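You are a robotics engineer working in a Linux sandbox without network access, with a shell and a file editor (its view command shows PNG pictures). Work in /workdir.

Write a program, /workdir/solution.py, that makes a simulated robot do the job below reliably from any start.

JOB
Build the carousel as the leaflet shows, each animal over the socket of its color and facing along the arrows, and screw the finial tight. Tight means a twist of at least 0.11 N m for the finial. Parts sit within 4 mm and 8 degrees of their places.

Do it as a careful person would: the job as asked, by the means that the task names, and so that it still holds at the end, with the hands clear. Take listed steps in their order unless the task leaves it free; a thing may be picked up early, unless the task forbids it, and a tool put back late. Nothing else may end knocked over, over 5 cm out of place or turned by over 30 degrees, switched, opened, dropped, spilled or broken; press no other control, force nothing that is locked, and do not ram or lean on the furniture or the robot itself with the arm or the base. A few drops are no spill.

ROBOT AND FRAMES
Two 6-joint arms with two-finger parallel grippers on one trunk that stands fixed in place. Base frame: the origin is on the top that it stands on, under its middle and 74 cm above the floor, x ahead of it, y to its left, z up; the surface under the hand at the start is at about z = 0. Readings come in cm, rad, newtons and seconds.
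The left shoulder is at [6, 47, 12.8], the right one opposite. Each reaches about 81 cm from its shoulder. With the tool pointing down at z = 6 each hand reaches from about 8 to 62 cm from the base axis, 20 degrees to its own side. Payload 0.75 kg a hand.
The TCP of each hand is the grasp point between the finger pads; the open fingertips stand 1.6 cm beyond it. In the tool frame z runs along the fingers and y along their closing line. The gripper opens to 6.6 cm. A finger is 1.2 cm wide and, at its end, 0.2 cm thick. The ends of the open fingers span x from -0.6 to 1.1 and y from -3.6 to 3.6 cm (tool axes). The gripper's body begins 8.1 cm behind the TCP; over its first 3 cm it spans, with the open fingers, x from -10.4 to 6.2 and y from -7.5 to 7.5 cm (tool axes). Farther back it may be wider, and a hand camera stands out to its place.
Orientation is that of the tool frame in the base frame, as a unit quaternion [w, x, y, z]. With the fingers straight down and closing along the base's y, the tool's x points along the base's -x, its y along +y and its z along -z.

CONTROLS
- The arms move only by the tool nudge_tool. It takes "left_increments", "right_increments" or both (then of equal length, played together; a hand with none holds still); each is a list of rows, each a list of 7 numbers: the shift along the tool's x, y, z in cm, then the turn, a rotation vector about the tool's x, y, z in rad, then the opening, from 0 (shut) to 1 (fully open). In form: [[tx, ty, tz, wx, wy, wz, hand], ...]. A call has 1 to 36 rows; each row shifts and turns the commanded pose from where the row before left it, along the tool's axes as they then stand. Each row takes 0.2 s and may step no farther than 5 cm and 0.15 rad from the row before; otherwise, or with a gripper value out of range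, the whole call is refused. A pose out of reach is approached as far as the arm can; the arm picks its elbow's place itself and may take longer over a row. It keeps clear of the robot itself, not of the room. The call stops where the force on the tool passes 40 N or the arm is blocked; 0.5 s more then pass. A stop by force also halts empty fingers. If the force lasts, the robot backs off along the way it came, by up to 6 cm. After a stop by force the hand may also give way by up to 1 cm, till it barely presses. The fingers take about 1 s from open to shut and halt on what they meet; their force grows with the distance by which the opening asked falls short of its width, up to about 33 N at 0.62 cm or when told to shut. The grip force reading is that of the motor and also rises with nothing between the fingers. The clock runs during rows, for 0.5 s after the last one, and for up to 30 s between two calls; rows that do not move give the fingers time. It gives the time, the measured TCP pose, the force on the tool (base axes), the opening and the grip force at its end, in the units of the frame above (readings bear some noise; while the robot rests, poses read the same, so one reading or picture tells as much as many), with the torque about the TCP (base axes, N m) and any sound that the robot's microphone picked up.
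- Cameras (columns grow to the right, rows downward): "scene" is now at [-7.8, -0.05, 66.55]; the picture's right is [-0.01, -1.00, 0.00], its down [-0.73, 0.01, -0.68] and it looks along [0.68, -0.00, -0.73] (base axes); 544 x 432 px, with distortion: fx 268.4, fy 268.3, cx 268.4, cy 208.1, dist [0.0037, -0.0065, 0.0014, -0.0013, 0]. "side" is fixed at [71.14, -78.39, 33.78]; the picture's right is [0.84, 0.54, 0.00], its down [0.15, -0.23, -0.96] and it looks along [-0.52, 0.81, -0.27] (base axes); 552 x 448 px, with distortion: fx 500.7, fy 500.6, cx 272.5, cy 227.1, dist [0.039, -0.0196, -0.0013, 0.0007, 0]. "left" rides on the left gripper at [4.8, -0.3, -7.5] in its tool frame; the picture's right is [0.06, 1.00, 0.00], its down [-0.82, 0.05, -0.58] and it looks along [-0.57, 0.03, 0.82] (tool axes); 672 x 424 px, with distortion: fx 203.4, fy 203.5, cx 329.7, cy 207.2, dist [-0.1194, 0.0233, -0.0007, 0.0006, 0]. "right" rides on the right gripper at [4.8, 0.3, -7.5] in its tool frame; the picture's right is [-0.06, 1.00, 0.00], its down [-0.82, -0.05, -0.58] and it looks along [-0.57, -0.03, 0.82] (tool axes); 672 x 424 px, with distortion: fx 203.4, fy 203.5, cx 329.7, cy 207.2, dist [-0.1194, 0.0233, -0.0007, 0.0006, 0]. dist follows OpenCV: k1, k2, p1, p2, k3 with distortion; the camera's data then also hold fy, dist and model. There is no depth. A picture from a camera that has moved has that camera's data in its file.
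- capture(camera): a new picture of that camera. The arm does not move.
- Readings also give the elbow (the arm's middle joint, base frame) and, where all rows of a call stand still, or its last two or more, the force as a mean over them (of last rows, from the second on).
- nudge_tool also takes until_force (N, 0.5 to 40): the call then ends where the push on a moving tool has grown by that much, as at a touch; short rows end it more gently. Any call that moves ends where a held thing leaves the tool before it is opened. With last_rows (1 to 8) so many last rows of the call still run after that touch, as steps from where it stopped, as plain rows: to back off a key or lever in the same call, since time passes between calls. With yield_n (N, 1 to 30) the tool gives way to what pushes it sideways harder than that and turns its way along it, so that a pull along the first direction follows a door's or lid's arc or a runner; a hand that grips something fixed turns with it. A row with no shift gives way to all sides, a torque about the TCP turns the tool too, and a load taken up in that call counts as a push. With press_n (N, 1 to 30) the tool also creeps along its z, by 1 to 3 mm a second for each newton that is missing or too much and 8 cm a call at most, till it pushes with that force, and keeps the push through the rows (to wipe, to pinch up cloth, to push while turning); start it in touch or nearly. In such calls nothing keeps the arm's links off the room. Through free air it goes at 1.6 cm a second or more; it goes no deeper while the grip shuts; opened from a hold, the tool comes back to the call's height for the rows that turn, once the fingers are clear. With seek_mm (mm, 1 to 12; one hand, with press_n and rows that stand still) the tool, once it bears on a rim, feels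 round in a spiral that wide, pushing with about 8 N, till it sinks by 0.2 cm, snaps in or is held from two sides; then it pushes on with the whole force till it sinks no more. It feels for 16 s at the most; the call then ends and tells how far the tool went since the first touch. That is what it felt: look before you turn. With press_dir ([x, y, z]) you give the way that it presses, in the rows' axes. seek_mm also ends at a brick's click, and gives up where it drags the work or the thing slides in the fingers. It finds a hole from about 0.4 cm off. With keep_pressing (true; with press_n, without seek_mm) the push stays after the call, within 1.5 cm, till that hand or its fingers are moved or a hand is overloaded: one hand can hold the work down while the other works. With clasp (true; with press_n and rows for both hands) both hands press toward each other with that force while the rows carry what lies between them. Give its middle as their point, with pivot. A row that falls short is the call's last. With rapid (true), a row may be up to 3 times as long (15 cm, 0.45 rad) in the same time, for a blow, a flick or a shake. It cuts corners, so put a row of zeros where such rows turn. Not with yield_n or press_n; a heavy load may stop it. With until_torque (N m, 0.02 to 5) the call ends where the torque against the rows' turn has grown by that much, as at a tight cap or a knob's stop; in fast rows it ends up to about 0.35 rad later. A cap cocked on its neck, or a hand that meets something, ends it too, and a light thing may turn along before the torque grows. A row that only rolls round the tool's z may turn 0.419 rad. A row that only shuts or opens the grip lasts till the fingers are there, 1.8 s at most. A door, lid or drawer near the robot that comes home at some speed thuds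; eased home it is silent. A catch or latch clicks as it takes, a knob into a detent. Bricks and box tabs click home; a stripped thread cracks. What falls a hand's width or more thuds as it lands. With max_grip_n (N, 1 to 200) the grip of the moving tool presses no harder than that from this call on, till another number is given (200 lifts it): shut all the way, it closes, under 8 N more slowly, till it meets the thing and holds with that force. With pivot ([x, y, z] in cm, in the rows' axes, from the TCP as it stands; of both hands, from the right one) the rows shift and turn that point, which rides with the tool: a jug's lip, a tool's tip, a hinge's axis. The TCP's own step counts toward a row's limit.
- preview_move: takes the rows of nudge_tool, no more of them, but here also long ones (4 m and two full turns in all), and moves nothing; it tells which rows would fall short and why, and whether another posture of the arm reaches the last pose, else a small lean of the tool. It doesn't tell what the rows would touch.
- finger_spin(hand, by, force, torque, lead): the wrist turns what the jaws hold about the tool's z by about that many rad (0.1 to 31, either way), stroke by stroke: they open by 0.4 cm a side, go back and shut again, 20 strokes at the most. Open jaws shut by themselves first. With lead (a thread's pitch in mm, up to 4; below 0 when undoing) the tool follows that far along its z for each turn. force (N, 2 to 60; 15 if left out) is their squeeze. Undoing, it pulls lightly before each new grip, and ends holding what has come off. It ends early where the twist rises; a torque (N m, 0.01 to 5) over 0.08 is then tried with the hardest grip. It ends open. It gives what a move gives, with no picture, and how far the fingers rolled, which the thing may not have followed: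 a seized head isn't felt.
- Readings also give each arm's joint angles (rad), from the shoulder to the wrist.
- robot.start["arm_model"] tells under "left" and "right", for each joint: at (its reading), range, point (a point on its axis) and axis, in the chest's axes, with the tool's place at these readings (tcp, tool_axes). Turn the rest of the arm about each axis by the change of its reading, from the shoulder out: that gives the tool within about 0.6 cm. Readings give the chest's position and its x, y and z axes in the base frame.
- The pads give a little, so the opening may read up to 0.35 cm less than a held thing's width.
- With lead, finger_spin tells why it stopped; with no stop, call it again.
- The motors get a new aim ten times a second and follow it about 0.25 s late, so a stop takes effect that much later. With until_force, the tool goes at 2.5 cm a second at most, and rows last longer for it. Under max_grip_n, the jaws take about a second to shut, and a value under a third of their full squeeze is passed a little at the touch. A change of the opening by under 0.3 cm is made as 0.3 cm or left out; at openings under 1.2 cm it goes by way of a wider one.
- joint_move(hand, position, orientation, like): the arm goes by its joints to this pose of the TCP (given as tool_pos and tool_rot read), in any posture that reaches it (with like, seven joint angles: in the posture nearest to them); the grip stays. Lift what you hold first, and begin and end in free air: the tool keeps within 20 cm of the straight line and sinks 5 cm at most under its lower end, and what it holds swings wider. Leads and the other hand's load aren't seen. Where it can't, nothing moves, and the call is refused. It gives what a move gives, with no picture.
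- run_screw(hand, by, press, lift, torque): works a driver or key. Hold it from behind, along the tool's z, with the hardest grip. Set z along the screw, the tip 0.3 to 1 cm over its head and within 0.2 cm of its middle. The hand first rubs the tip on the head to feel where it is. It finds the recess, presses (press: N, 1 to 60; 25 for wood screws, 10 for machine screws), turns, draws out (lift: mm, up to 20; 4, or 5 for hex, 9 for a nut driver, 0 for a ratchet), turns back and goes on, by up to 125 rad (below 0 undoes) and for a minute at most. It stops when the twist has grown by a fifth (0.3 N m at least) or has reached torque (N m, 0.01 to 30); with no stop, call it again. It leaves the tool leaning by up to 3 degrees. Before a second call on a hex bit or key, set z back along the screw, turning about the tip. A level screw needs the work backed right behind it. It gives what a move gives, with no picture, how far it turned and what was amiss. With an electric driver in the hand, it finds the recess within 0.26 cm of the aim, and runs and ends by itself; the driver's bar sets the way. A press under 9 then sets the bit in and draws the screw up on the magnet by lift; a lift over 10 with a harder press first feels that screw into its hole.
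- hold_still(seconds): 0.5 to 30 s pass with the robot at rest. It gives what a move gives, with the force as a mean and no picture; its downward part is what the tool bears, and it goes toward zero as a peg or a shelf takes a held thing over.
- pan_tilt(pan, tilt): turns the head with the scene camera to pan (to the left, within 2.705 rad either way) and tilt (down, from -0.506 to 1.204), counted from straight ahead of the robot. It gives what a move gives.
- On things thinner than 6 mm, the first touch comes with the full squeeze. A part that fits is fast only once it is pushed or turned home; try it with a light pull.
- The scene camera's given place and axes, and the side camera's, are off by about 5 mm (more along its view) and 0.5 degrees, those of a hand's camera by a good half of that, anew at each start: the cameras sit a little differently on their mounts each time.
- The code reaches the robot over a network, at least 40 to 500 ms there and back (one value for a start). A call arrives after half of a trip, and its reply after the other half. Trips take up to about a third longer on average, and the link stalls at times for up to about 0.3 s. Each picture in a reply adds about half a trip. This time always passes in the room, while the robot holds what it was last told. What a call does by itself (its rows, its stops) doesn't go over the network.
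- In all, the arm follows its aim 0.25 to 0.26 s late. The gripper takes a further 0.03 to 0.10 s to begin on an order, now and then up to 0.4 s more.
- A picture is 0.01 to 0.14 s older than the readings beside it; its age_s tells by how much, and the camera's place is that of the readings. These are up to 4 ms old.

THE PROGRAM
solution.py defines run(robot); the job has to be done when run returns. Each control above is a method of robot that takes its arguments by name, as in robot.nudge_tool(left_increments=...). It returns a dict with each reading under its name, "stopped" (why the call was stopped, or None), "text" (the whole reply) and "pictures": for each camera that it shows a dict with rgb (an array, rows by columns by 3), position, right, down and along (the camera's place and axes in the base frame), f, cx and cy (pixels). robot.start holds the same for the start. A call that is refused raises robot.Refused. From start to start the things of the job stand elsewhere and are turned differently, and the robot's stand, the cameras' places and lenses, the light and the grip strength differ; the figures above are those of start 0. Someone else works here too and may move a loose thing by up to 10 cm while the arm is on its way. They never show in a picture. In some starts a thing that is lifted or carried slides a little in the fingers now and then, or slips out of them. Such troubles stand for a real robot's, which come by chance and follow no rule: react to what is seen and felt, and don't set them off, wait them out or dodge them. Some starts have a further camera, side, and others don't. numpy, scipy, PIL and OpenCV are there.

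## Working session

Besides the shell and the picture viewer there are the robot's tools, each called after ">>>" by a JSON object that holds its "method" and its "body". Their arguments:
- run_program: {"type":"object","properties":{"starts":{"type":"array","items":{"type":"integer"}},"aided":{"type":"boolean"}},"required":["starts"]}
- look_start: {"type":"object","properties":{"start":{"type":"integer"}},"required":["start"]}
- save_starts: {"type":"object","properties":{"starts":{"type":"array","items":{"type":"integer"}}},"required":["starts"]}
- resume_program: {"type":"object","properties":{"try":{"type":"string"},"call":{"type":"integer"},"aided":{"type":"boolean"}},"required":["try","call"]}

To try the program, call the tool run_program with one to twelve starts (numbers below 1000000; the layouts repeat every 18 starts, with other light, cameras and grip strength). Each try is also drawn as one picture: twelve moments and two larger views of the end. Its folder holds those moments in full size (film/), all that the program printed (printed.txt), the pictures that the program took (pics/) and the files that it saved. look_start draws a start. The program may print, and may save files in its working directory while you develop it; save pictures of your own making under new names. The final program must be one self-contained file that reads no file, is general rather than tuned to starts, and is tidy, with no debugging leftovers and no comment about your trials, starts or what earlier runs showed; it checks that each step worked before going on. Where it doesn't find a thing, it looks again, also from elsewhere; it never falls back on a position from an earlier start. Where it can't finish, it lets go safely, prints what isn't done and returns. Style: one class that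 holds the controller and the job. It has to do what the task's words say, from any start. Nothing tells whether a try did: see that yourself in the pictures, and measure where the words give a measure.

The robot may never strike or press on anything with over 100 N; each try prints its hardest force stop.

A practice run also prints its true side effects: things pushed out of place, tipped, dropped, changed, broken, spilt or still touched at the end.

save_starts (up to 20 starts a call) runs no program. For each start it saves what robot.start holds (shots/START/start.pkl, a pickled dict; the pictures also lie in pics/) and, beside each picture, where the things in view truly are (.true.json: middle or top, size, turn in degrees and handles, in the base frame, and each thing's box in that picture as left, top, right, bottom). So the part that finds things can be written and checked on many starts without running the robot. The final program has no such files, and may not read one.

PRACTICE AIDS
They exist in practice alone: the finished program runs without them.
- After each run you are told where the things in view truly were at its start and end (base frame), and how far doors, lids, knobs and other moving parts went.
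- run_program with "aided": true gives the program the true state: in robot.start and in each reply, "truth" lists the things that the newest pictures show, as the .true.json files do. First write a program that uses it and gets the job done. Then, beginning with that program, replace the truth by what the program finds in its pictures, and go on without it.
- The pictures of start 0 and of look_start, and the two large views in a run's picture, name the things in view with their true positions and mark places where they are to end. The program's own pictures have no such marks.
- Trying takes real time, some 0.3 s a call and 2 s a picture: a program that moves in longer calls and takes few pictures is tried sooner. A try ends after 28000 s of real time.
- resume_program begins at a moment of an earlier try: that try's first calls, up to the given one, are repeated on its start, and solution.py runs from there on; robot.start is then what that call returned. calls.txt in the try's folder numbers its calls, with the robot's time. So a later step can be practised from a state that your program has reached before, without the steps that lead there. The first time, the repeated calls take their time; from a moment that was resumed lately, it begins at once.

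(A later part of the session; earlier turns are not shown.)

```bash
cd /workdir && cat src/e_find.py src/f_plan.py
```

```text
    # ---- finding the parts

    def note(self, shape, pose, sure):
        thing = SimpleNamespace(shape=shape, pose=pose, sure=sure, seated=False, socket=None)
        self.things.append(thing)
        return thing

    def forget(self, thing):
        self.things = [other for other in self.things if other is not thing]

    def head_view(self):
        """A head picture, aligned with the board, with the arms and the leaflet masked."""
        picture = self.robot.capture(camera="scene")["pictures"]["scene"]
        view = make_view(picture, self.to_world @ picture_pose(picture), self.head_gain)
        hidden = np.uint8(silhouette(view, [LEAFLET], np.eye(4)))
        for arm in self.arms:
            balls, tool = self.bulk(arm), self.tool(arm)
            elbow = spot_of(arm.base @ turn(Z, arm.joints[0]) @ turn(Y, arm.joints[1]), UPPER_ARM)
            links = np.r_[np.linspace(arm.base[:3, 3], elbow, 10), np.linspace(elbow, spot_of(tool, -HAND * UP), 10)]
            points = carry(inverse(view.pose), np.r_[carry(tool, balls[:, :3]), links])
            for point, radius in zip(points, np.r_[balls[:, 3], np.full(20, 4.0)] + 0.7):
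                if point[2] > 10:
                    cv2.circle(hidden, np.int32(pixels(view, point)).tolist(), int(view.focal[0] * radius / point[2]), 1, -1)
        view.free = hidden == 0
        start = view.pose
        step, _ = align([(view, BOARD), (view, BASE)], lambda x: [inverse(start @ twist(x))] * 2,
                        [0.5] * 3 + [0.01] * 3, (8, 5, 3, 2))
        view.pose = start @ twist(step)
        return view

    def surveys(self):
        """Looks over the table ever more thoroughly, and pauses after each look."""
        table = carry(self.to_world, block((3, -54, 0), (63, 54, 0)))
        yield self.survey(self.head_view(), table)
        for arm in self.arms:
            self.park(arm)
        yield self.survey(self.head_view(), table)
        for spot in SEARCH_SPOTS:
            for view in self.views_of(SimpleNamespace(shape=CANOPY, pose=shift(spot)), 1):
                yield self.survey(view, lathe([(16, 0)], spot))

    def survey(self, view, region):
        """Forgets things that a view shows to be gone, and notes the patches in a region that nothing explains."""
        free = view.free & ~silhouette(view, [LEAFLET], np.eye(4))
        view.free = free & ~self.drawn(view, [thing for thing in self.things if thing.seated])
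        for thing in self.things:
            if not thing.seated and thing.shape is not POLE:
                shown = read_mask(view.free, project(view, carry(thing.pose, thing.shape.corners))).mean()
                least = 0.7 if thing.shape.radius > 5 else 0.35 if thing.sure else np.inf
                if shown > 0.6 and coverage(view, thing.shape, thing.pose)[1] < least:
                    self.forget(thing)
        view.free = free & silhouette(view, [region], np.eye(4))
        self.note_patches(view)

    @staticmethod
    def drawn(view, things):
        return silhouette(view, [carry(thing.pose, piece) for thing in things for piece in thing.shape.pieces], np.eye(4))

    def bare_base(self, view):
        """The pixels in which the base shows."""
        covered = self.drawn(view, [thing for thing in self.things if thing.seated and thing.shape is PLATFORM])
        return silhouette(view, BASE.pieces, np.eye(4)) & widen(~covered, 2)

    def track_platform(self, view):
        """Measures how the platform has turned and shifted, and takes what rides on it along."""
        platform, free = self.seated(PLATFORM), view.free
        others = [t for t in self.things if t.sure and t.pose[2, 3] > platform.pose[2, 3] + 0.5 and (t.seated or t.shape.radius > 5)]
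        view.free = free & ~widen(self.drawn(view, others) | silhouette(view, MAST.pieces, np.eye(4)), 1)
        guesses = [*platform.pose @ turn(Z, np.array([0, -0.08, 0.08, -0.2, 0.2])), turn_to_sockets([view], platform.pose)]
        found = [fit_pose([view], PLATFORM, pose, [0.2, 0.2, 0.1, 1e-4, 1e-4, 0.1], (6, 4, 3, 2)) for pose in guesses]
        votes = [sum(np.sum(silhouette(view, PLATFORM.coats[paint], pose) & view.free & (paint_map(view, paint) > 0.5))
                     for paint in SOCKET_PAINTS) * share * (1 + 0.1 * (k == 0)) for k, (pose, share) in enumerate(found)]
        view.free = free
        if max(votes) > 0.8 * (view.focal[0] / length(view.pose[:3, 3] - platform.pose[:3, 3])) ** 2:
            pose = found[np.argmax(votes)][0]
            moved = shift([*pose[:2, 3], platform.pose[2, 3]]) @ turn(Z, heading(pose[:3, 0])) @ inverse(platform.pose)
            for thing in self.things:
                if thing is platform or thing.seated and thing.socket:
                    thing.pose = moved @ thing.pose

    def note_patches(self, view):
        """Notes a guess for each colored patch that no known thing explains."""
        scale = view.focal[0] / view.pose[2, 3]
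        for shapes in ([PLATFORM], [CANOPY], [POLE], *([s for s in SMALL_PARTS if s.patch == paint] for paint in PAINTS)):
            shapes = [shape for shape in shapes if self.wanted(shape)]
            if not shapes:
                continue
            paint, large = shapes[0].patch, shapes[0].radius > 5
            pieces = [carry(thing.pose, piece) for thing in self.things for coat, pieces in thing.shape.coats.items()
                      for piece in pieces if paint in (coat, thing.shape.patch) or (coat, paint) == ("wood", "orange")
                      or thing.shape.radius > 5 and not thing.sure and paint != "streak"]
            known = silhouette(view, pieces + [LETTERING] * (paint == "streak"), np.eye(4)) | self.bare_base(view) & (paint == "purple")
            paint = "brass" if shapes[0] is WASHER else paint
            for blob in find_blobs(view, paint, (25 if large else 0.5) * scale ** 2, ~widen(known, 0.7 * scale), large * 1.5 * scale):
                rim = ground(view, np.argwhere(blob)[:, ::-1], 2.0)
                area = blob.sum() * (length(rim.mean(0) - view.pose[:3, 3]) / view.focal[0]) ** 2
                (x, y), sides, angle = cv2.minAreaRect(np.float32(rim[:, :2]))
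                (narrow, wide), pose = sorted(sides), shift([x, y, self.floor(np.array([x, y]))])
                if paint == "streak":
                    if 5 < wide < 16 and narrow < 3:
                        lying = turn(Z, (angle + 90 * (sides[1] > sides[0])) * DEG) @ turn(Y, np.pi / 2)
                        self.note(POLE, pose @ shift(POLE.radius * UP) @ lying @ shift(-POLE.middle), False)
                elif narrow > 11 and wide < 26 if large else 1 < area < 45:
                    self.note(min(shapes, key=lambda s: abs(np.log(area / s.area))), pose, False)

    def wanted(self, shape):
        """Whether a part of this shape is not yet accounted for."""
        return sum(thing.shape is shape and thing.sure for thing in self.things) < shape.count

    @staticmethod
    def floor(spot):
        return BOARD_TOP * bool(np.all(np.abs(spot[:2] - BOARD.middle[:2]) < np.ptp(BOARD.corners[:, :2], axis=0) / 2))

    def mask(self, view, thing):
        """Masks what stands in front of a thing, and other things of its color."""
        eye, spot = view.pose[:3, 3], spot_of(thing.pose, thing.shape.middle)
        heights, alike, ahead = carry(thing.pose, thing.shape.corners)[:, 2], [], []
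        for shape, pose in [(MAST, np.eye(4)), *((t.shape, t.pose) for t in self.things if t is not thing and t.sure)]:
            threaded = shape in (MAST, POLE) and length(pose[:2, 3] - spot[:2]) < 0.8
            level = heights.max() if threaded else heights.min() + 0.15
            for paint, piece in ((paint, carry(pose, piece)) for paint, coat in shape.coats.items() for piece in coat):
                upper = np.maximum(piece, (-np.inf, -np.inf, level))
                if thing.shape.patch in (paint, shape.patch):
                    alike.append(piece)
                elif piece[:, 2].max() > level + 0.1 and (length(upper.mean(0)[:2] - eye[:2]) < length(spot[:2] - eye[:2]) + 0.8
                                                          or length(upper.mean(0) - eye) < length(spot - eye) - 1.5):
                    ahead.append(upper)
        view.free &= ~widen(silhouette(view, alike, np.eye(4)) | self.bare_base(view) & (thing.shape.patch == "purple"), 3)
        view.free &= ~widen(silhouette(view, ahead, np.eye(4)), 2)
        return view

    def vantage(self, arm, thing, taken):
        """Joint angles for a clear, slanting look at a thing from a side not yet taken, and that side; or None."""
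        spot, solids = spot_of(thing.pose, thing.shape.middle), self.solids(thing)
        azimuths, tilts, rolls, spans = np.array(list(product(range(-180, 180, 15), (0, 15, 30, 45), (0, 90, 180, -90), (0, 2.5, 5)))).T
        poses = self.viewpoint(arm, spot, aim(self.bearing(arm, spot) + azimuths * DEG, tilts * DEG, rolls * DEG),
                               (14 + 1.2 * max(thing.shape.radius, thing.shape.height / 2) + spans)[:, None])
        joints, room = self.solve(arm, poses)
        ways = unit((poses @ arm.mount)[:, :3, 3] - spot)
        costs = np.abs(joints - arm.joints) @ [1, 1, 1, 0.3, 0.3, 0.25] + 3 * np.abs(np.arccos(ways[:, 2]) - 33 * DEG) + spans / 8
        for way in taken:
            costs += 8 * np.maximum(0, 45 * DEG - np.arccos(np.clip(ways @ way, -1, 1)))
        costs[(room < 0.05) | (poses[:, 2, 3] < LOOKING_HEIGHT)] = np.inf
        order = np.argsort(costs)[:min(400, np.isfinite(costs).sum())]
        if not len(order):
            return None
        lines = spot + ways[order, None] * np.arange(2.0, 14)[:, None]
        costs = costs[order] + 2.5 * np.maximum(0, 1.2 - distance(solids, lines).min(1))
        costs[self.clearance(arm, joints[order], hand_balls(WIDEST), self.solids()) < 1.8] = np.inf
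        return (joints[order[costs.argmin()]], ways[order[costs.argmin()]]) if np.isfinite(costs.min()) else None

    def views_of(self, thing, count):
        """Yields close views of a thing, each from another side."""
        taken = []
        for arm in sorted(self.arms, key=lambda a: length(thing.pose[:2, 3] - a.base[:2, 3]) + 6 * a.parked):
            while not arm.load and len(taken) < count and (vantage := self.vantage(arm, thing, taken)):
                self.travel(arm, vantage[0], opening=WIDEST)
                taken.append(vantage[1])
                yield self.look(arm)

    def examine(self, thing):
        """Looks at a thing closely to tell what it is and how it lies; forgets it if it is not there."""
        spot, shapes = spot_of(thing.pose, thing.shape.middle), [thing.shape]
        if not thing.sure and thing.shape.radius < 5:
            shapes += [s for s in SMALL_PARTS if s.patch == thing.shape.patch and s is not thing.shape and self.wanted(s)]
        views, score = [], 0.0
        for view in self.views_of(thing, 4):
            views.append(self.mask(view, thing))
            if len(views) > 1:
                shape, (pose, score) = max(((s, locate(views, s, spot)) for s in shapes), key=lambda option: option[1][1])
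                if score > 0.75 or pose is None and len(views) > 2:
                    break
        if score < 0.55:
            self.forget(thing)
            return False
        thing.shape, thing.pose, thing.sure = shape, settle(views, shape, pose), True
        return True

    def find(self, station):
        """A loose part for a station, with its place and that of its neighbors known."""
        shape = station.shape
        for _ in self.surveys():
            guesses = [t for t in self.things if not t.sure and t.shape.patch == shape.patch and (t.shape.radius > 5) == (shape.radius > 5)]
            for guess in sorted(guesses, key=lambda t: t.shape is not shape):
                if self.wanted(shape):
                    self.examine(guess)
            if not self.wanted(shape):
                break
        else:
            self.examine(self.note(shape, station.seats[0], False))
        loose = [thing for thing in self.things if thing.shape is shape and thing.sure and not thing.seated]
        if not loose:
            raise Setback(f"the {shape.name} is not in view")
        thing = min(loose, key=lambda t: min(length(t.pose[:2, 3] - station.mouth[:2]), 15))
        for other in self.things:
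            if not other.sure and length(other.pose[:2, 3] - thing.pose[:2, 3]) < 6 + other.shape.radius + shape.radius:
                self.examine(other)
        return thing

    # ---- planning a part's way to its place

    def station(self, shape, socket):
        """Where a part belongs: its seats with their costs, and the point at which it first meets its rod or socket."""
        below = [thing for thing in self.things if thing.seated and thing.socket == socket]
        if socket is None:
            seat, mouth = shift((BASE_TOP + sum(thing.shape.height for thing in below)) * UP), MAST_TOP * UP
        else:
            foot = self.seated(PLATFORM).pose @ turn(Z, SOCKET_PAINTS.index(socket) * np.pi / 2) @ shift([SOCKET_CIRCLE, 0, 0])
            rise = SOCKET_FLOOR if shape is POLE else SOCKET_TOP + sum(t.shape.height for t in below if t.shape is not POLE)
            seat = foot @ shift(rise * UP) @ turn(Z, np.pi / 2)
            mouth = spot_of(foot, (SOCKET_TOP if shape is POLE else SOCKET_FLOOR + POLE.height) * UP)
        yaws = np.arange(24 if shape.rounded else 1) * 15 * DEG
        costs = 2 * np.sin(2 * yaws) ** 2 * (shape is PLATFORM)
        return SimpleNamespace(shape=shape, socket=socket, seats=seat @ turn(Z, yaws), costs=costs, mouth=mouth,
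                               depth=mouth[2] - seat[2, 3])

    def seated(self, shape, socket=None):
        return next(thing for thing in self.things if thing.seated and thing.shape is shape and thing.socket == socket)

    def stretch(self, arm, tools, rise):
        """Joint angles for tool poses, and what it costs to work there and `rise` higher so near the arm's limits."""
        joints, room = self.solve(arm, tools)
        above, higher = self.solve(arm, shift(rise * UP) @ tools)
        room = np.minimum(room, higher)
        usable = (room > 0) & (np.abs(above - joints).max(-1) < 0.3 + 0.07 * rise)
        return joints, np.where(usable, 2 * np.exp(-np.maximum(room, 0) / 0.1) + STRAINED * (room < 0.04), np.inf)

    def crowding(self, arm, joints, widths, solids, give=0.0):
        """What it costs to have the hand at joint angles, opened round a width, so near the floor and the solids.

        At a high cost, the hand may come nearer by `give` than it should.
        """
        costs = np.zeros(len(joints))
        for width in np.unique(widths):
            balls = hand_balls(min(width + SLACK, WIDEST))
            needed = np.r_[0.1 + 0.04 * (1.6 - balls[:, 2]), np.ones(6)]
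            for bodies, weight, scale in ((FLOORS, 1.0, 0.15), (solids, 3.0, 0.4)):
                chosen = np.flatnonzero((widths == width) & np.isfinite(costs))
                spare = (self.gaps(arm, joints[chosen], balls, bodies, 6.0) - needed).min(1)
                costs[chosen] += np.where(spare < -give, np.inf, weight * np.exp(-np.maximum(spare, 0) / scale) + (10 - 40 * spare) * (spare < 0))
        return costs

    def rest_costs(self, arm, shape, poses, solids, allowed=True, give=0.0):
        """The cost of each hold on a part at each resting pose, and the best twin of that pose."""
        holds, turned = holds_of(shape.name), poses[:, None] @ twins(shape)
        upward = np.einsum("ptj,hkj->pthk", turned[..., 2, :3], holds.poses[:, 1:3, :3])
        costs = np.full(upward.shape[:3], np.inf)
        chosen = np.nonzero((np.abs(upward[..., 0]) < 0.5) & (upward[..., 1] < -0.5) & allowed)
        tools = turned[chosen[:2]] @ inverse(holds.poses)[chosen[2]]
        joints, strain = self.stretch(arm, tools, 5.0)
        for failed in self.shunned:
            strain += 2.0 * (length(tools[:, :3, 3] - failed[:3, 3]) < 2) * (np.sum(tools[:, :3, :3] * failed[:3, :3], (1, 2)) > 2.85)
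        usable = np.isfinite(strain)
        strain[usable] += self.crowding(arm, joints[usable], holds.widths[chosen[2]][usable], solids, give)
        costs[chosen] = strain + holds.costs[chosen[2]] + 4 * upward[chosen][:, 0] ** 2
        return costs.min(1), costs.argmin(1)

    def lowering_costs(self, arm, station, entries, widths, solids):
        """The cost of threading a part from tool poses at the mouth, and how deep the hand can follow it."""
        least, lowest = min(station.depth, 1.2 + (station.shape is not WASHER) * 0.6), station.depth
        costs = self.stretch(arm, shift(-least * UP) @ entries, least + 3.0)[1]
        best, depths = np.full(len(entries), np.inf), np.zeros(len(entries))
        previous = self.solve(arm, entries)[0]
        if station.shape is FINIAL:
            turned, strain = self.stretch(arm, turn(Z, -FIRST_TURN) @ entries, 2.0)
            costs += strain + np.where(np.abs(turned - previous).max(1) < 1.3, 15 * (1 + entries[:, 2, 2]), np.inf)
        for depth in (-1.5, *np.linspace(least, lowest, int((lowest - least) / 1.6) + 1)):
            chosen = np.flatnonzero(np.isfinite(costs))
            joints, room = self.solve(arm, shift(-depth * UP) @ entries[chosen])
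            near = self.crowding(arm, joints, widths[chosen], solids)
            near[(room < 0.01) | (np.abs(joints - previous[chosen]).max(1) > 0.6)] = np.inf
            previous[chosen] = joints
            costs[chosen] += 0.25 * near
            total = costs[chosen] + near + (lowest - depth) * (0.25 if station.shape.rounded else 2.0)
            better = (total < best[chosen]) & (depth > 0)
            best[chosen[better]], depths[chosen[better]] = total[better], depth
        return best, depths

    def finish_costs(self, arm, station, solids):
        """The cost of each hold for putting a part in its place."""
        holds = holds_of(station.shape.name)
        chosen, costs = np.flatnonzero(np.isfinite(holds.threading)), np.full(len(holds.costs), np.inf)
        entries = shift(station.depth * UP) @ station.seats[:, None] @ inverse(holds.poses[chosen])
        lowering = self.lowering_costs(arm, station, entries.reshape(-1, 4, 4),
                                       np.tile(holds.widths[chosen], len(entries)), solids)[0]
        costs[chosen] = (lowering.reshape(len(entries), -1) + station.costs[:, None]).min(0) + holds.threading[chosen]
        return costs

    def rests(self, thing, solids):
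        """Poses in which a part may be set down on the way, each with a cost."""
        shape, reach = thing.shape, max(thing.shape.radius, thing.shape.height / 2)
        grid = np.array([(x, y, 0.0) for x in np.arange(-25, 14, 1.5) for y in np.arange(-38, 39, 1.5)])
        grid[:, 2] = [self.floor(spot) for spot in grid]
        edge = np.abs(np.max(np.abs(grid[:, :2] - BOARD.middle[:2]) - np.ptp(BOARD.corners[:, :2], axis=0) / 2, 1))
        room = np.minimum(distance(solids, grid + 0.8 * UP, 9.0 + reach), edge + 3.0) - reach
        grid, room = grid[(room > 2.5) & (edge > reach + 0.3)], room[(room > 2.5) & (edge > reach + 0.3)]
        if not len(grid):
            return np.zeros((0, 4, 4)), np.zeros(0)
        anchors = (thing.pose[:2, 3], (-18, 0), (-15, 10), (-15, -10), (0, 22), (0, -22), (8, 14), (8, -14))
        spots = grid[sorted({np.argmax(room - 0.35 * length(grid[:, :2] - anchor)) for anchor in anchors})]
        yaws = turn(Z, np.arange(12) * 30 * DEG)
        stands = [(np.eye(4), 0.0)] if len(twins(shape)) > 1 else [(yaw, 0.0) for yaw in yaws]
        if shape is FINIAL:
            stands += [(yaw @ turn(Y, lean * DEG), 1 + lean / 30) for yaw in yaws for lean in FINIAL_FACETS
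                       if (lean + 20) * DEG < lean_of(thing.pose)]
        if not shape.rounded:
            stands += [(yaw @ turn(X, lean * DEG), 0.0) for yaw in yaws for lean in (90, -90) if lean_of(thing.pose) > 0.5]
        if shape is POLE:
            stands = [(yaw @ turn(Y, np.pi / 2), 3.0) for yaw in yaws[:6]]
        poses, costs = [], []
        for spot, (attitude, cost) in product(spots, stands):
            middle = spot_of(attitude, shape.middle)
            poses.append(shift(spot - [*middle[:2], carry(attitude, shape.corners)[:, 2].min()]) @ attitude)
            costs.append(cost)
        return np.array(poses), np.array(costs)

    def plan(self, thing, station):
        """The next move of a part: the arm, the hold, the part's pose as it is taken, and a rest (None: its place)."""
        shape, solids = thing.shape, self.solids(thing, floors=False)
        picks, turned = map(np.array, zip(*(self.rest_costs(arm, shape, thing.pose[None], solids, give=0.5) for arm in self.arms)))
        picks, finish = picks[:, 0], np.array([self.finish_costs(arm, station, solids) for arm in self.arms])
        onward, rests, table = np.full(picks.shape, np.inf), [], None
        if (picks + finish).min() > REGRASP:
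            rests, extra = self.rests(thing, solids)
        if len(rests):
            allowed = (holds_of(shape.name).costs < 0.2) | np.isfinite(picks).any(0) | np.isfinite(finish).any(0)
            allowed |= not shape.rounded and lean_of(thing.pose) > 0.5
            table = np.array([self.rest_costs(arm, shape, rests, solids, allowed)[0] for arm in self.arms])
            value = REGRASP + extra + (table + finish[:, None]).min((0, 2))
            value = np.minimum(value, REGRASP + extra + (table + (table + value[:, None]).min(1, keepdims=True)).min((0, 2)))
            table = table + value[:, None]
            onward = table.min(1)
        totals = picks + np.minimum(finish, onward)
        side, hold = np.unravel_index(totals.argmin(), totals.shape)
        if np.isinf(totals[side, hold]):
            raise Setback(f"no way to take the {shape.name} to its place")
        return SimpleNamespace(arm=self.arms[side], hold=holds_of(shape.name).poses[hold], width=holds_of(shape.name).widths[hold],
                               pose=thing.pose @ twins(shape)[turned[side, 0, hold]], cost=totals[side, hold],
                               rest=None if finish[side, hold] <= onward[side, hold] else rests[table[side, :, hold].argmin()])
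```

```bash
cd /workdir && cat src/c_vision.py; cat dev/e20.py dev/trace.py dev/guard.py dev/harness.py
```

```text
# -------------------------------------------------------------------- vision

# hue, half its range, least saturation, least brightness
PAINTS = {"purple": (270, 26, 0.28, 0.10), "blue": (219, 16, 0.42, 0.14), "teal": (173, 27, 0.22, 0.10),
          "green": (125, 32, 0.28, 0.10), "yellow": (48, 15, 0.52, 0.20), "orange": (23, 11, 0.58, 0.22),
          "red": (0, 13, 0.48, 0.15), "pink": (332, 19, 0.30, 0.22), "wood": (35, 13, 0.32, 0.25)}
BOARD_COLOR = np.array([0.38, 0.405, 0.435])


def ramp(value):
    return np.clip(0.5 + value, 0, 1)


def picture_pose(picture):
    left, _, right = np.linalg.svd(np.stack([picture["right"], picture["down"], picture["along"]], 1))
    pose = shift(picture["position"])
    pose[:3, :3] = left @ right
    return pose


def make_view(picture, pose, gain):
    """A white-balanced picture with its camera's pose; `free` marks the pixels that nothing hides."""
    rgb = picture["rgb"] / np.float32(255)
    rgb *= np.float32(gain) + rgb ** 3 * np.float32(gain.mean() - gain)  # highlights carry less of the cast
    return SimpleNamespace(rgb=rgb, hsv=cv2.cvtColor(cv2.GaussianBlur(rgb, (0, 0), 0.6), cv2.COLOR_RGB2HSV),
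                           picture=picture, pose=pose, free=np.ones(rgb.shape[:2], bool), paints={},
                           focal=np.array([picture["f"], picture.get("fy", picture["f"])]),
                           middle=np.array([picture["cx"], picture["cy"]]),
                           lens=np.array(picture.get("dist", np.zeros(5)), float))


def pixels(view, points):
    """Where points given in the camera's axes show in the picture."""
    depth = np.maximum(points[..., 2], 1e-3)
    x, y = points[..., 0] / depth, points[..., 1] / depth
    k1, k2, p1, p2, k3 = view.lens
    square = np.minimum(x * x + y * y, 6)
    scale = 1 + square * (k1 + square * (k2 + square * k3))
    return view.middle + view.focal * np.stack([x * scale + 2 * p1 * x * y + p2 * (square + 2 * x * x),
                                                y * scale + 2 * p2 * x * y + p1 * (square + 2 * y * y)], -1)


def project(view, points):
    return pixels(view, carry(inverse(view.pose), points))


def sight(view, spots):
    """Lines of sight through pixels, in the camera's axes and at depth one."""
    flat = ((np.asarray(spots, float) - view.middle) / view.focal).reshape(-1, 1, 2)
    flat = cv2.undistortPointsIter(flat, np.eye(3), view.lens, None, None, (3, 30, 1e-9))[:, 0]
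    return np.c_[flat, np.ones(len(flat))]


def ground(view, spots, height):
    """The points at a height that show in these pixels."""
    rays, eye = sight(view, spots) @ view.pose[:3, :3].T, view.pose[:3, 3]
    return eye + rays * (height - eye[2]) / np.minimum(rays[:, 2:], -1e-3)


def paint_map(view, paint):
    """How much each pixel looks like a paint, from 0 to 1."""
    if paint not in view.paints:
        hue, saturation, value = np.moveaxis(view.hsv, 2, 0)
        if paint == "steel":
            match = np.ones(value.shape)
        elif paint == "board":
            match = ramp((view.rgb[..., 2] - view.rgb[..., 0]) / (value + 0.05) / 0.08) * ramp((0.42 - saturation) / 0.1)
        elif paint == "grey":
            match = ramp((0.4 - saturation) / 0.12)
        elif paint == "white":
            match = ramp((value - 0.15) / 0.1) * ramp((0.28 - saturation) / 0.1)
        elif paint == "streak":  # white, narrow and brighter than its surroundings, but no stripe of the canopy
            scale = view.focal[0] / max(10, view.pose[2, 3])
            excess = cv2.morphologyEx(np.maximum(view.rgb.min(2), 0.4), cv2.MORPH_TOPHAT, disc(1.2 * scale))
            match = ramp((excess - 0.1) / 0.06) * paint_map(view, "white") * ~close_gaps(paint_map(view, "red") > 0.5, 4 * scale)
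        elif paint == "brass":
            glint = ramp((value - 0.55) / 0.1) * ramp((saturation - 0.15) / 0.08) * ramp((11 - np.abs(hue - 57)) / 4)
            match = np.max([paint_map(view, "yellow"), glint, view.picture["rgb"].min(2) > 245], 0)
        elif paint == "striped":
            blend = ramp((22 - np.abs((hue + 180) % 360 - 180)) / 6) * ramp((saturation - 0.1) / 0.08)
            match = np.maximum(paint_map(view, "red"), ramp((value - 0.5) / 0.15) * np.maximum(blend, ramp((0.16 - saturation) / 0.08)))
        else:
            middle, span, vivid, bright = PAINTS[paint]
            match = (ramp((span - np.abs((hue - middle + 180) % 360 - 180)) / 6)
                     * ramp((saturation - vivid) / 0.12) * ramp((value - bright) / 0.08))
        view.paints[paint] = match.astype(np.float32)
    return view.paints[paint]


def read_mask(mask, spots, border=4):
    """A mask's values at pixels; false near and beyond the picture's border."""
    spots = np.rint(spots)
    inside = np.all((spots >= border) & (spots < np.array(mask.shape[::-1]) - border), -1)
    inside[inside] = mask[spots[inside][:, 1].astype(int), spots[inside][:, 0].astype(int)] > 0
    return inside


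def disc(radius):
    return cv2.getStructuringElement(cv2.MORPH_ELLIPSE, (2 * int(radius) + 1,) * 2)


def widen(mask, reach):
    return cv2.dilate(np.uint8(mask), disc(reach)) > 0


def close_gaps(mask, reach):
    return ~widen(~widen(mask, reach), reach)


def outline(view, corners, spacing):
    """Points along the outline of a convex piece, and the outline's direction at each, in the camera's axes."""
    ahead = corners[corners[:, 2] > 0.3]
    if len(ahead) < 3:
        return np.zeros((0, 3)), np.zeros((0, 3))
    starts = ahead[cv2.convexHull(np.float32(ahead[:, :2] / ahead[:, 2:]), returnPoints=False)[:, 0]]
    ends = np.roll(starts, -1, 0)
    spans = np.minimum(length(pixels(view, ends) - pixels(view, starts)), 900) + 1e-6
    bounds = np.r_[0, np.cumsum(spans)]
    count = int(np.clip(bounds[-1] / spacing, 10, 300))
    marks = (np.arange(count) + 0.5) / count * bounds[-1]
    edge = np.searchsorted(bounds, marks) - 1
    share = (marks - bounds[edge]) / spans[edge]
    share = share * starts[edge, 2] / (share * starts[edge, 2] + (1 - share) * ends[edge, 2])
    along = (ends - starts)[edge]
    return starts[edge] + share[:, None] * along, unit(along)


def fill(mask, spots):
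    if len(spots):
        cv2.fillPoly(mask, [np.int32(np.clip(spots, -4000, 4000) * 8)], 1, shift=3)


def silhouette(view, pieces, pose):
    """The pixels that convex pieces at a pose cover."""
    mask = np.zeros(view.free.shape, np.uint8)
    seen = inverse(view.pose) @ pose
    for corners in pieces:
        fill(mask, pixels(view, outline(view, carry(seen, corners), 2)[0]))
    return mask > 0


def find_edges(view, spots, normals, paint, reach, shade):
    """How far along each normal an edge lies, in pixels, and whether there is one.

    At the edge the paint ends (shade 0) or falls into shade (1), or the shade ends (-1).
    """
    steps = np.arange(-reach - 3, reach + 3.1, 0.5)
    grid = np.float32(spots[:, None] + steps[:, None] * normals[:, None])
    colors = cv2.remap(view.rgb, grid, None, cv2.INTER_CUBIC)
    middle = np.arange(6, len(steps) - 6)
    change = colors[:, middle - 1] - colors[:, middle + 1]
    slope = np.maximum(change.sum(2) * 0.6 * shade, 0) if shade else length(change)
    score = slope / (slope + 0.1) * np.exp(-0.5 * (steps[middle] / (reach + 1)) ** 2)
    match = cv2.remap(paint_map(view, paint), grid, None, cv2.INTER_LINEAR)
    match = (match + np.roll(match, 1, 1) + np.roll(match, -1, 1)) / 3
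    if shade >= 0:
        score *= match[:, middle - 3]
    if shade <= 0 and paint not in ("white", "steel"):
        score *= 1 - match[:, middle + 4]
    best = middle[score.argmax(1)]
    across = colors[np.arange(len(best))[:, None], best[:, None] + np.arange(-4, 5)]
    step = across[:, 0] - across[:, -1]
    contrast = np.sum(step ** 2, 1) + 1e-6
    cover = np.clip(np.sum((across - across[:, -1:]) * step[:, None], 2) / contrast[:, None], -0.2, 1.2)
    offsets = steps[best] - 2.25 + 0.5 * cover.sum(1)
    return offsets, (score.max(1) > 0.12) & (np.abs(offsets - steps[best]) < 1.1) & (contrast > 0.005)


def leeway(eye, points, ring):
    """How far inside the other end of a bore the lines from an eye through points pass."""
    hits = eye + (points - eye) * (ring[:, 2:].mean() - eye[2]) / (points[:, 2:] - eye[2] + 1e-9)
    return BORE - length(hits[:, :2])


def contours(view, shape, seen):
    """A shape's visible outlines and bore rims: points in the camera's axes, their pixels, normals, paint and kind."""
    curves = []
    for paint, pieces in shape.coats.items():
        outlines, covered = [outline(view, carry(seen, corners), 3) for corners in pieces], None
        if len(pieces) > 1:
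            covered = np.zeros(view.free.shape, np.uint8)
            for points, _ in outlines:
                fill(covered, pixels(view, points))
        curves.append((*(np.concatenate(part) for part in zip(*outlines)), paint, covered, 0))
    eye = inverse(seen)[:3, 3]
    for bore in shape.rims:
        if bore.facing * unit(eye - bore.points.mean(0))[2] > 0.4:
            along = bore.facing * unit(np.roll(bore.points, -1, 0) - np.roll(bore.points, 1, 0)) @ seen[:3, :3].T
            edges = [(bore.points, np.ones(len(along), bool), 1)]
            if bore.beyond is not None:
                near, far = leeway(eye, bore.points, bore.beyond), leeway(eye, bore.beyond, bore.points)
                edges = [(bore.points, near < -0.13, 1), (bore.points, near > 0, 0),
                         (bore.beyond, far > 0.1, -1), (bore.beyond, (far > 0) & (far <= 0.1), 0)]
            curves += [(carry(seen, points[chosen]), along[chosen], bore.paint, None, shade) for points, chosen, shade in edges]
    for points, along, paint, covered, shade in curves:
        spots = pixels(view, points)
        tangents = unit(pixels(view, points + 1e-3 * along) - spots)
        normals = np.stack([tangents[:, 1], -tangents[:, 0]], 1)
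        usable = read_mask(view.free, spots) & (length(points) < 2.4 * points[:, 2])
        if covered is not None:
            usable &= ~read_mask(covered, spots + 1.8 * normals)
        if usable.any():
            yield points[usable], spots[usable], normals[usable], paint, shade


def match_contour(view, shape, seen, reach):
    """Pairs points on a shape's contour with edges in the picture; `seen` is its pose in the camera's axes."""
    found, tried = [(np.zeros((0, 3)), np.zeros((0, 2)), np.zeros(0))], 0
    for points, spots, normals, paint, shade in contours(view, shape, seen):
        offsets, good = find_edges(view, spots, normals, paint, reach, shade)
        found.append((carry(inverse(seen), points[good]), normals[good], (np.sum(spots * normals, 1) + offsets)[good]))
        tried += len(points)
    return *(np.concatenate(f) for f in zip(*found)), tried


def align(pairs, place, spread, reaches, start=None):
    """Fits parameters so that contours lie on the pictures' edges.

    `pairs` lists (view, shape); `place(parameters)` gives each shape's pose in its camera's axes;
    `spread` tells how far from zero each parameter is expected. Returns the parameters and the
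    share of the visible contour that lies on an edge.
    """
    spread = np.asarray(spread, float)
    values = np.zeros(len(spread)) if start is None else np.array(start, float)
    share = 0.0
    for reach in reaches:
        matches = [match_contour(view, shape, seen, reach) for (view, shape), seen in zip(pairs, place(values))]

        def misses(trial):
            return np.concatenate([np.sum(pixels(view, carry(seen, points)) * normals, 1) - edges
                                   for (view, _), seen, (points, normals, edges, _) in zip(pairs, place(trial), matches)])

        miss = misses(values)
        slopes = np.stack([(misses(values + 1e-4 * step) - miss) / 1e-4 for step in np.eye(len(values))], 1)
        for _ in range(3):
            weights = 1 / (1 + (4 * miss / reach) ** 2) / max(1, reach / 2)
            change = np.linalg.solve(slopes.T @ (slopes * weights[:, None]) + np.diag(spread ** -2),
                                     -slopes.T @ (miss * weights) - values / spread ** 2)
            values, miss = values + change, miss + slopes @ change
        share = np.sum(np.exp(-miss ** 2)) / max(12, sum(match[3] for match in matches))
    return values, share


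def fit_pose(views, shape, pose, spread, reaches=(6, 4, 3, 2, 2), pivot=None):
    """Refines a shape's pose; `spread` holds shifts along, then turns about the axes of `pivot`."""
    pivot = shift(spot_of(pose, shape.middle)) if pivot is None else pivot
    eyes, local = [inverse(view.pose) @ pivot for view in views], inverse(pivot) @ pose

    def place(step):
        moved = twist(step) @ local
        return [eye @ moved for eye in eyes]

    step, share = align([(view, shape) for view in views], place, spread, reaches)
    return pivot @ twist(step) @ local, share


def best_fit(view, shape, poses, spread, reaches=(6, 4, 3, 2, 2), pivot=None, enough=0.7):
    """The best fit from several guesses, the likeliest first, and its score from 0 to 1."""
    best = (poses[0], 0.0)
    for k, pose in enumerate(poses):
        pose, share = fit_pose([view], shape, pose, spread, reaches, pivot)
        score = share * min(1.0, 1.15 * coverage(view, shape, pose)[1])
        if score > best[1] + 0.08 * (k > 0):
            best = (pose, score)
        if best[1] > enough:
            break
    return best


def find_blobs(view, paint, least, allowed=True, bridge=0):
    """Masks of the connected patches of a paint, largest first; gaps up to twice `bridge` are closed."""
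    painted = close_gaps((paint_map(view, paint) > 0.5) & allowed, bridge)
    count, labels, stats, _ = cv2.connectedComponentsWithStats(np.uint8(painted & view.free & allowed))
    areas = stats[:, cv2.CC_STAT_AREA]
    return [labels == k for k in sorted(range(1, count), key=lambda k: -areas[k])[:12] if areas[k] >= least]


def centroid(mask):
    return np.argwhere(mask).mean(0)[::-1]


def nearest_blob(view, paint, spot, size):
    """The patch of a paint that best passes for a thing of a size near a spot, or None."""
    scale = view.focal[0] / length(spot - view.pose[:3, 3])
    middle = project(view, [spot])[0]
    blobs = [(length(centroid(blob) - middle) / scale + 0.5 * abs(np.log(blob.sum() / (size * scale) ** 2)), k, blob)
             for k, blob in enumerate(find_blobs(view, paint, 0.12 * (size * scale) ** 2, bridge=size * scale / 25))]
    return min(blobs)[2] if blobs and min(blobs)[0] < 3.5 + size / 4 else None


def tangent_planes(view, blob):
    """Planes through the camera that touch a patch all round, as normals and offsets."""
    rim = np.argwhere(widen(blob, 1) & ~blob)[:, ::-1]
    rays = unit(sight(view, rim) @ view.pose[:3, :3].T)
    middle = unit(rays.mean(0))
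    across = unit(np.cross(middle, view.pose[:3, 1]))
    ways = carry(turn(Z, np.arange(24) * 15 * DEG), [(1, 0, 0)])[:, 0, :2] @ np.array([across, np.cross(middle, across)])
    reaches = rays @ ways.T / (rays @ middle)[:, None]
    normals = unit(ways - (reaches.max(0) - 0.5 / view.focal[0])[:, None] * middle)
    normals = normals[read_mask(view.free, rim[reaches.argmax(0)])]
    return normals, normals @ view.pose[:3, 3]


def attitudes(shape):
    """Orientations that cover all the ways in which a part may stand, lie or lean."""
    if shape.radius > 5:
        return np.eye(4)[None]
    rings = [(lean, max(1, round(np.sin(lean * DEG) * 28))) for lean in range(0, 91 if shape.two_ended else 181, 15)]
    axes = np.concatenate([turn(Z, np.arange(count) * 2 * np.pi / count) @ turn(Y, lean * DEG) for lean, count in rings])
    spins = turn(Z, np.arange(1 if shape.rounded else 24) * 15 * DEG)
    return (axes[:, None] @ spins).reshape(-1, 4, 4)


def filled(blob):
    patch = np.zeros(blob.shape, np.uint8)
    return cv2.drawContours(patch, cv2.findContours(np.uint8(blob), cv2.RETR_EXTERNAL, cv2.CHAIN_APPROX_SIMPLE)[0], -1, 1, -1) > 0


def agreement(views, blobs, shape, pose):
    """How well a shape's silhouettes match the patches, from 0 to 1."""
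    shares = []
    for view, blob in zip(views, blobs):
        drawn, patch = silhouette(view, shape.pieces, pose) & view.free, filled(blob)
        shares.append(np.sum(drawn & patch) / np.sum(drawn | patch))
    return np.mean(shares)


def coverage(view, shape, pose):
    """The share of a shape's silhouette that is in plain view, and the share of that which bears its paints."""
    drawn = silhouette(view, shape.pieces, pose)
    visible = drawn & view.free
    painted = np.max([paint_map(view, paint)[visible] for paint in shape.coats], 0)
    return visible.sum() / max(1, drawn.sum()), painted.sum() / max(1, visible.sum())


def turn_to_sockets(views, pose):
    """Turns the platform's pose until its sockets lie on their colors."""
    poses = pose @ turn(Z, np.arange(180) * 2 * DEG)
    votes = np.zeros(len(poses))
    for view, paint in product(views, SOCKET_PAINTS):
        spots = carry(poses, lathe([(0.7, SOCKET_TOP)], socket_spot(paint), 8))
        votes += read_mask(paint_map(view, paint) > 0.5, project(view, spots)).sum(1)
    return poses[votes.argmax()]


def hole_agrees(view, poses):
    """Which poses of the finial have its hole where a dark spot shows on it, or turned away if none does."""
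    rays, value = poses[:, :3, 3] - view.pose[:3, 3], view.hsv[..., 2]
    facing, scale = np.sum(unit(rays) * poses[:, :3, 2], 1), view.focal[0] / length(rays).mean()
    around = cv2.morphologyEx(value, cv2.MORPH_CLOSE, disc(0.6 * scale))
    dark = (value < 0.6 * around) & ~widen(~(silhouette(view, FINIAL.pieces, poses[0]) & view.free), 2)
    spots = project(view, poses[:, :3, 3])
    if dark.sum() < 0.06 * scale ** 2:
        return (facing < 0.45) | ~read_mask(view.free, spots)
    return (facing > 0.1) & (length(spots - centroid(dark)) < 0.5 * scale) | (dark.sum() < 0.15 * scale ** 2) & (facing < 0.45)


def locate(views, shape, spot):
    """A part's pose near a spot, in whatever attitude, and how well it explains the views (0 to 1)."""
    size = np.prod(np.ptp(shape.corners, axis=0)) ** (1 / 3) if shape.radius < 5 else 1.4 * shape.radius
    found = [(view, nearest_blob(view, "brass" if shape is WASHER else shape.patch, spot, size)) for view in views]
    views, blobs = [view for view, blob in found if blob is not None], [blob for _, blob in found if blob is not None]
    if len(views) < 2:
        return None, 0.0
    normals, offsets = (np.concatenate(part) for part in zip(*map(tangent_planes, views, blobs)))
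    if len(normals) < 16:
        return None, 0.0
    turned = attitudes(shape)
    goals = offsets - np.array([(corners @ normals.T).max(0) for corners in carry(turned, shape.corners - shape.middle)])
    weights = np.ones(goals.shape)
    for _ in range(4):
        weighted = weights[..., None] * normals
        middles = np.linalg.solve(np.swapaxes(weighted, 1, 2) @ normals + 1e-3 * np.eye(3),
                                  (np.sum(weighted * goals[..., None], 1) + 1e-3 * spot)[..., None])[..., 0]
        weights = 1 / (1 + ((middles @ normals.T - goals) / 0.15) ** 2)
    poses, misfit, best = shift(middles) @ turned @ shift(-shape.middle), -np.log(weights).mean(1), (None, 0.0)
    if shape is FINIAL:
        misfit[0] = 0
        misfit[~np.all([hole_agrees(view, poses) for view in views], 0)] = np.inf
    for _ in range(4 if shape.rounded else 10):
        k = misfit.argmin()
        if np.isinf(misfit[k]):
            break
        favored = shape is FINIAL and k == 0  # its outline says little, and it mostly stands upright
        pose = turn_to_sockets(views, poses[k]) if shape is PLATFORM else poses[k]
        pose, share = fit_pose(views, shape, pose, [0.5] * 3 + [1e-4 if favored else 0.3] * 3)
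        fit = coverage(views[0], shape, pose)[1] if shape.radius > 5 else agreement(views, blobs, shape, pose)
        best = max(best, (pose, (fit + share) / 2 + 0.04 * favored), key=lambda option: option[1])
        likeness = np.einsum("nij,ij->nj", turned[:, :3, :3], turned[k, :3, :3])
        misfit[(likeness[:, 2] if shape.rounded else likeness.min(1)) > np.cos(25 * DEG)] = np.inf
    return best


def settle(views, shape, pose):
    """Takes a part that nearly stands or lies flat to do so, where the views bear that out."""
    middle, ways = spot_of(pose, shape.middle), pose[:3, :3].T
    ups = [ways[2], -ways[2], *([unit(UP - ways[2] * ways[2, 2])] if shape.rounded else [ways[1], -ways[1]])]
    up = max(ups, key=lambda way: way[2])
    if up[2] < np.cos(9 * DEG):
        return pose
    level = shift(middle) @ twist(np.r_[0, 0, 0, np.cross(up, UP)]) @ shift(-middle) @ pose
    level, share = fit_pose(views, shape, level, [0.3, 0.3, 0.3, 1e-4, 1e-4, 0.2], (3, 2, 2))
    return level if share > 0.85 * fit_pose(views, shape, pose, [1e-4] * 6, (2,))[1] else pose


_N = Counter()
def _count(b, ok, x, *a):
    _N['bad'] += not ok
    if _N['bad'] == 25 and not ok: raise KeyboardInterrupt
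_wrap('attempt', _count)
def job(r):
    if SAVED:
        b = restore(r, SAVED); b.prepare = lambda: None
        vars(b).setdefault('shunned', []); vars(b).setdefault('tight', False)
        for a in b.arms:
            vars(a).setdefault('mast', MAST_TOP * UP); vars(a).setdefault('dabs', [])
        b.read(r.start)
    else: b = CarouselBuilder(r)
    try: b.build()
    except KeyboardInterrupt: print('ABORTED')
    finally: mark(b, 'end'); b.finish()
def run(robot): harness(robot, job, 4500)
# ---- tracing
RAW = dict(vars(CarouselBuilder))
def _wrap(name, after, before=None):
    f = getattr(CarouselBuilder, name)
    def g(b, *a, **k):
        x = before(b, *a, **k) if before else None
        r = f(b, *a, **k)
        if after: after(b, r, x, *a, **k)
        return r
    setattr(CarouselBuilder, name, g)
_f = lambda v, d=1: '[' + ' '.join('%.*f' % (d, x) for x in v) + ']'
_K = np.array([10, 10, 10, 57.3, 57.3, 57.3])
_c = lambda b: BASE_CALL + len(b.robot.log)
_LOG = []
_print = print
def log(*a):
    s = ' '.join(map(str, a)); _LOG.append(s)
    if OFFLINE: _print(s, flush=True)
    else: open('trace.txt', 'a').write(s + '\n')
OFFLINE = False
def print(*a, **k):
    log(*a)
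    if not OFFLINE and not str(a[0]).startswith('--'): _print(*a, **k)
def _pads(h, h0): P = shift([0.35, 0, 1]); return _f(untwist(inverse(P) @ h @ inverse(h0) @ P) * _K)
_wrap('plan', lambda b, m, x, th, st: log(' plan', m.arm.name, 'cost %.1f w %.1f' % (m.cost, m.width), 'tilt %.0f' % (180 - lean_of(m.hold) / DEG), 'at', _f(th.pose[:3, 3]), 'lean %.0f' % (lean_of(th.pose) / DEG), '' if m.rest is None else 'rest ' + _f(m.rest[:3, 3])))
_wrap('feel', lambda b, v, h0, arm: log('  feel', _c(b), _pads(arm.hold, h0), 'sh %.2f w %.2f' % (arm.share, arm.width)), lambda b, arm: arm.hold)
_wrap('sight_mouth', lambda b, r, x, v, st: log('  mouth', _f((r[0] - st.mouth) * 10), 'sh %.2f' % r[1]))
_wrap('examine', lambda b, r, x, t: log(' examine', _c(b), x, '->', t.shape.name if r else None, _f(t.pose[:3, 3]), 'lean %.0f' % (lean_of(t.pose) / DEG)), lambda b, t: t.shape.name)
_wrap('survey', lambda b, r, x, v, reg: v.focal[0] < 240 and log(' sweep', _c(b)))
_yaw = lambda b: np.r_[heading(b.seated(PLATFORM).pose[:3, 0]) / DEG, b.seated(PLATFORM).pose[:2, 3] * 10]
_wrap('track_platform', lambda b, r, y0, v: log('  platform', _f(_yaw(b)), 'JUMP' * int(abs(wrap((_yaw(b) - y0)[0] * DEG)) > 5 * DEG)), lambda b, v: _yaw(b))
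_M = {}
for _n in ('enter', 'catch_thread'):
    _wrap(_n, lambda b, r, x, arm, mouth, n: log('  enter', r, ' '.join(_M['log'])), lambda b, arm, mouth, n: _M.update(mouth=mouth, log=[]))
_wrap('nod', lambda b, r, x, arm, h, free: free or _M['log'].append(_f((b.tip(arm) - _M['mouth']) * 10)))
_wrap('release', None, lambda b, arm: log('  release', _c(b), _f(b.tip(arm), 2), 'F', _f(b.robot.last[arm.name + '_force'], 0)))
_wrap('straighten', None, lambda b, t, g: print(' straighten', t.shape.name, _c(b), _f(untwist(inverse(g) @ t.pose) * _K)))
_wrap('sight_finial', lambda b, r, x, arm: log('  finial', _c(b), _f(b.seated(FINIAL).pose[:3, 3], 2), 'gap %.2f' % r, 'Tz %.2f' % _M.get('tz', 0)))
_wrap('play', None, lambda b, arm, c, **k: _M.update(tz=b.robot.last[arm.name + '_torque'][2]) if k.get('max_grip_n') == 200 else None)
_wrap('anchor', lambda b, r, x, arm: log('  anchor', _c(b), x, 'adrift' * arm.adrift), lambda b, arm: (b.robot.last.get('stopped') or '')[:70])
_wrap('advance', None, lambda b, s, k: mark(b, s.name + ' ' + str(k)))
_wrap('tighten', None, lambda b: mark(b, 'tighten'))
_fp, _cv = fit_pose, coverage
def fit_pose(views, shape, pose, spread, *a, **k):
    r = _fp(views, shape, pose, spread, *a, **k)
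    if list(spread) == [0.2, 0.2, 0.3, 0.02, 0.02, 0.15]: log('  verify', shape.name, _f(untwist(inverse(pose) @ r[0]) * _K), 'sh %.2f' % r[1], 'cov', _f(_cv(views[0], shape, r[0]), 2))
    return r
import threading as _th, time as _tm, ctypes as _ct, os as _os
def guard(seconds):
    main=_th.get_ident(); t0=_tm.time()
    def watch():
        e=_th.Event(); e.wait(seconds)
        print('WATCHDOG',_tm.time()-t0,flush=True)
        _ct.pythonapi.PyThreadState_SetAsyncExc(_ct.c_ulong(main),_ct.py_object(KeyboardInterrupt))
        e.wait(60); _os._exit(1)
    _th.Thread(target=watch,daemon=True).start()

# ---- dev harness
import pickle as _pk, traceback as _tb
np.set_printoptions(precision=2, suppress=True, linewidth=200)
class Tap:
    def __init__(s, r): s.r = r; s.log = []; s.start = r.start; s.Refused = r.Refused; s.last = r.start
    def __getattr__(s, a):
        def f(**k):
            try: x = getattr(s.r, a)(**k)
            except s.Refused as e:
                s.log.append((a, k, str(e))); print('REFUSED', a, e); raise
            y = dict(x); y['pictures'] = {n: {u: v for u, v in c.items() if u != 'rgb'} for n, c in x.get('pictures', {}).items()}
            s.log.append((a, k, y))
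            if 'clock' in x and 'left_width' in x: s.last = x
            return x
        return f
def harness(robot, job, seconds):
    guard(seconds); t = Tap(robot)
    try: job(t)
    except BaseException: _tb.print_exc(file=__import__('sys').stdout)
    finally:
        if not hasattr(type(robot), 'offline'): _pk.dump((dict(robot.start, pictures={}), t.log), open('log.pkl', 'wb'))
        print('calls', len(t.log), 'clock', t.last.get('clock'), 'cpu', round(_tm.process_time()))
def snapshot(b):
    """builder state as plain data"""
    idx = lambda t: next((i for i, u in enumerate(b.things) if u is t), None)
    arms = [{k: v for k, v in vars(a).items() if k not in ('view', 'load')} | {'load': idx(a.load)} for a in b.arms]
    things = [dict(vars(t), shape=t.shape.name) for t in b.things]
    rest = {k: v for k, v in vars(b).items() if k not in ('arms', 'things', 'robot') and not callable(v)}
    return _pk.dumps((arms, things, rest))
def restore(r, blob):
    arms, things, rest = _pk.loads(blob); b = CarouselBuilder.__new__(CarouselBuilder); b.robot = r; vars(b).update(rest)
    b.things = [SimpleNamespace(**dict(t, shape=next(s for s in PARTS if s.name == t['shape']))) for t in things]
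    b.arms = [SimpleNamespace(**dict(a, load=None if a['load'] is None else b.things[a['load']])) for a in arms]
    return b
MARKS = {}
def mark(b, label):
    n = BASE_CALL + len(b.robot.log); MARKS[n] = snapshot(b); print('--', label, 'call', n, 't', b.robot.last.get('clock'), flush=True)
    if not hasattr(type(b.robot.r), 'offline'): _pk.dump(MARKS, open('marks.pkl', 'wb'))
```

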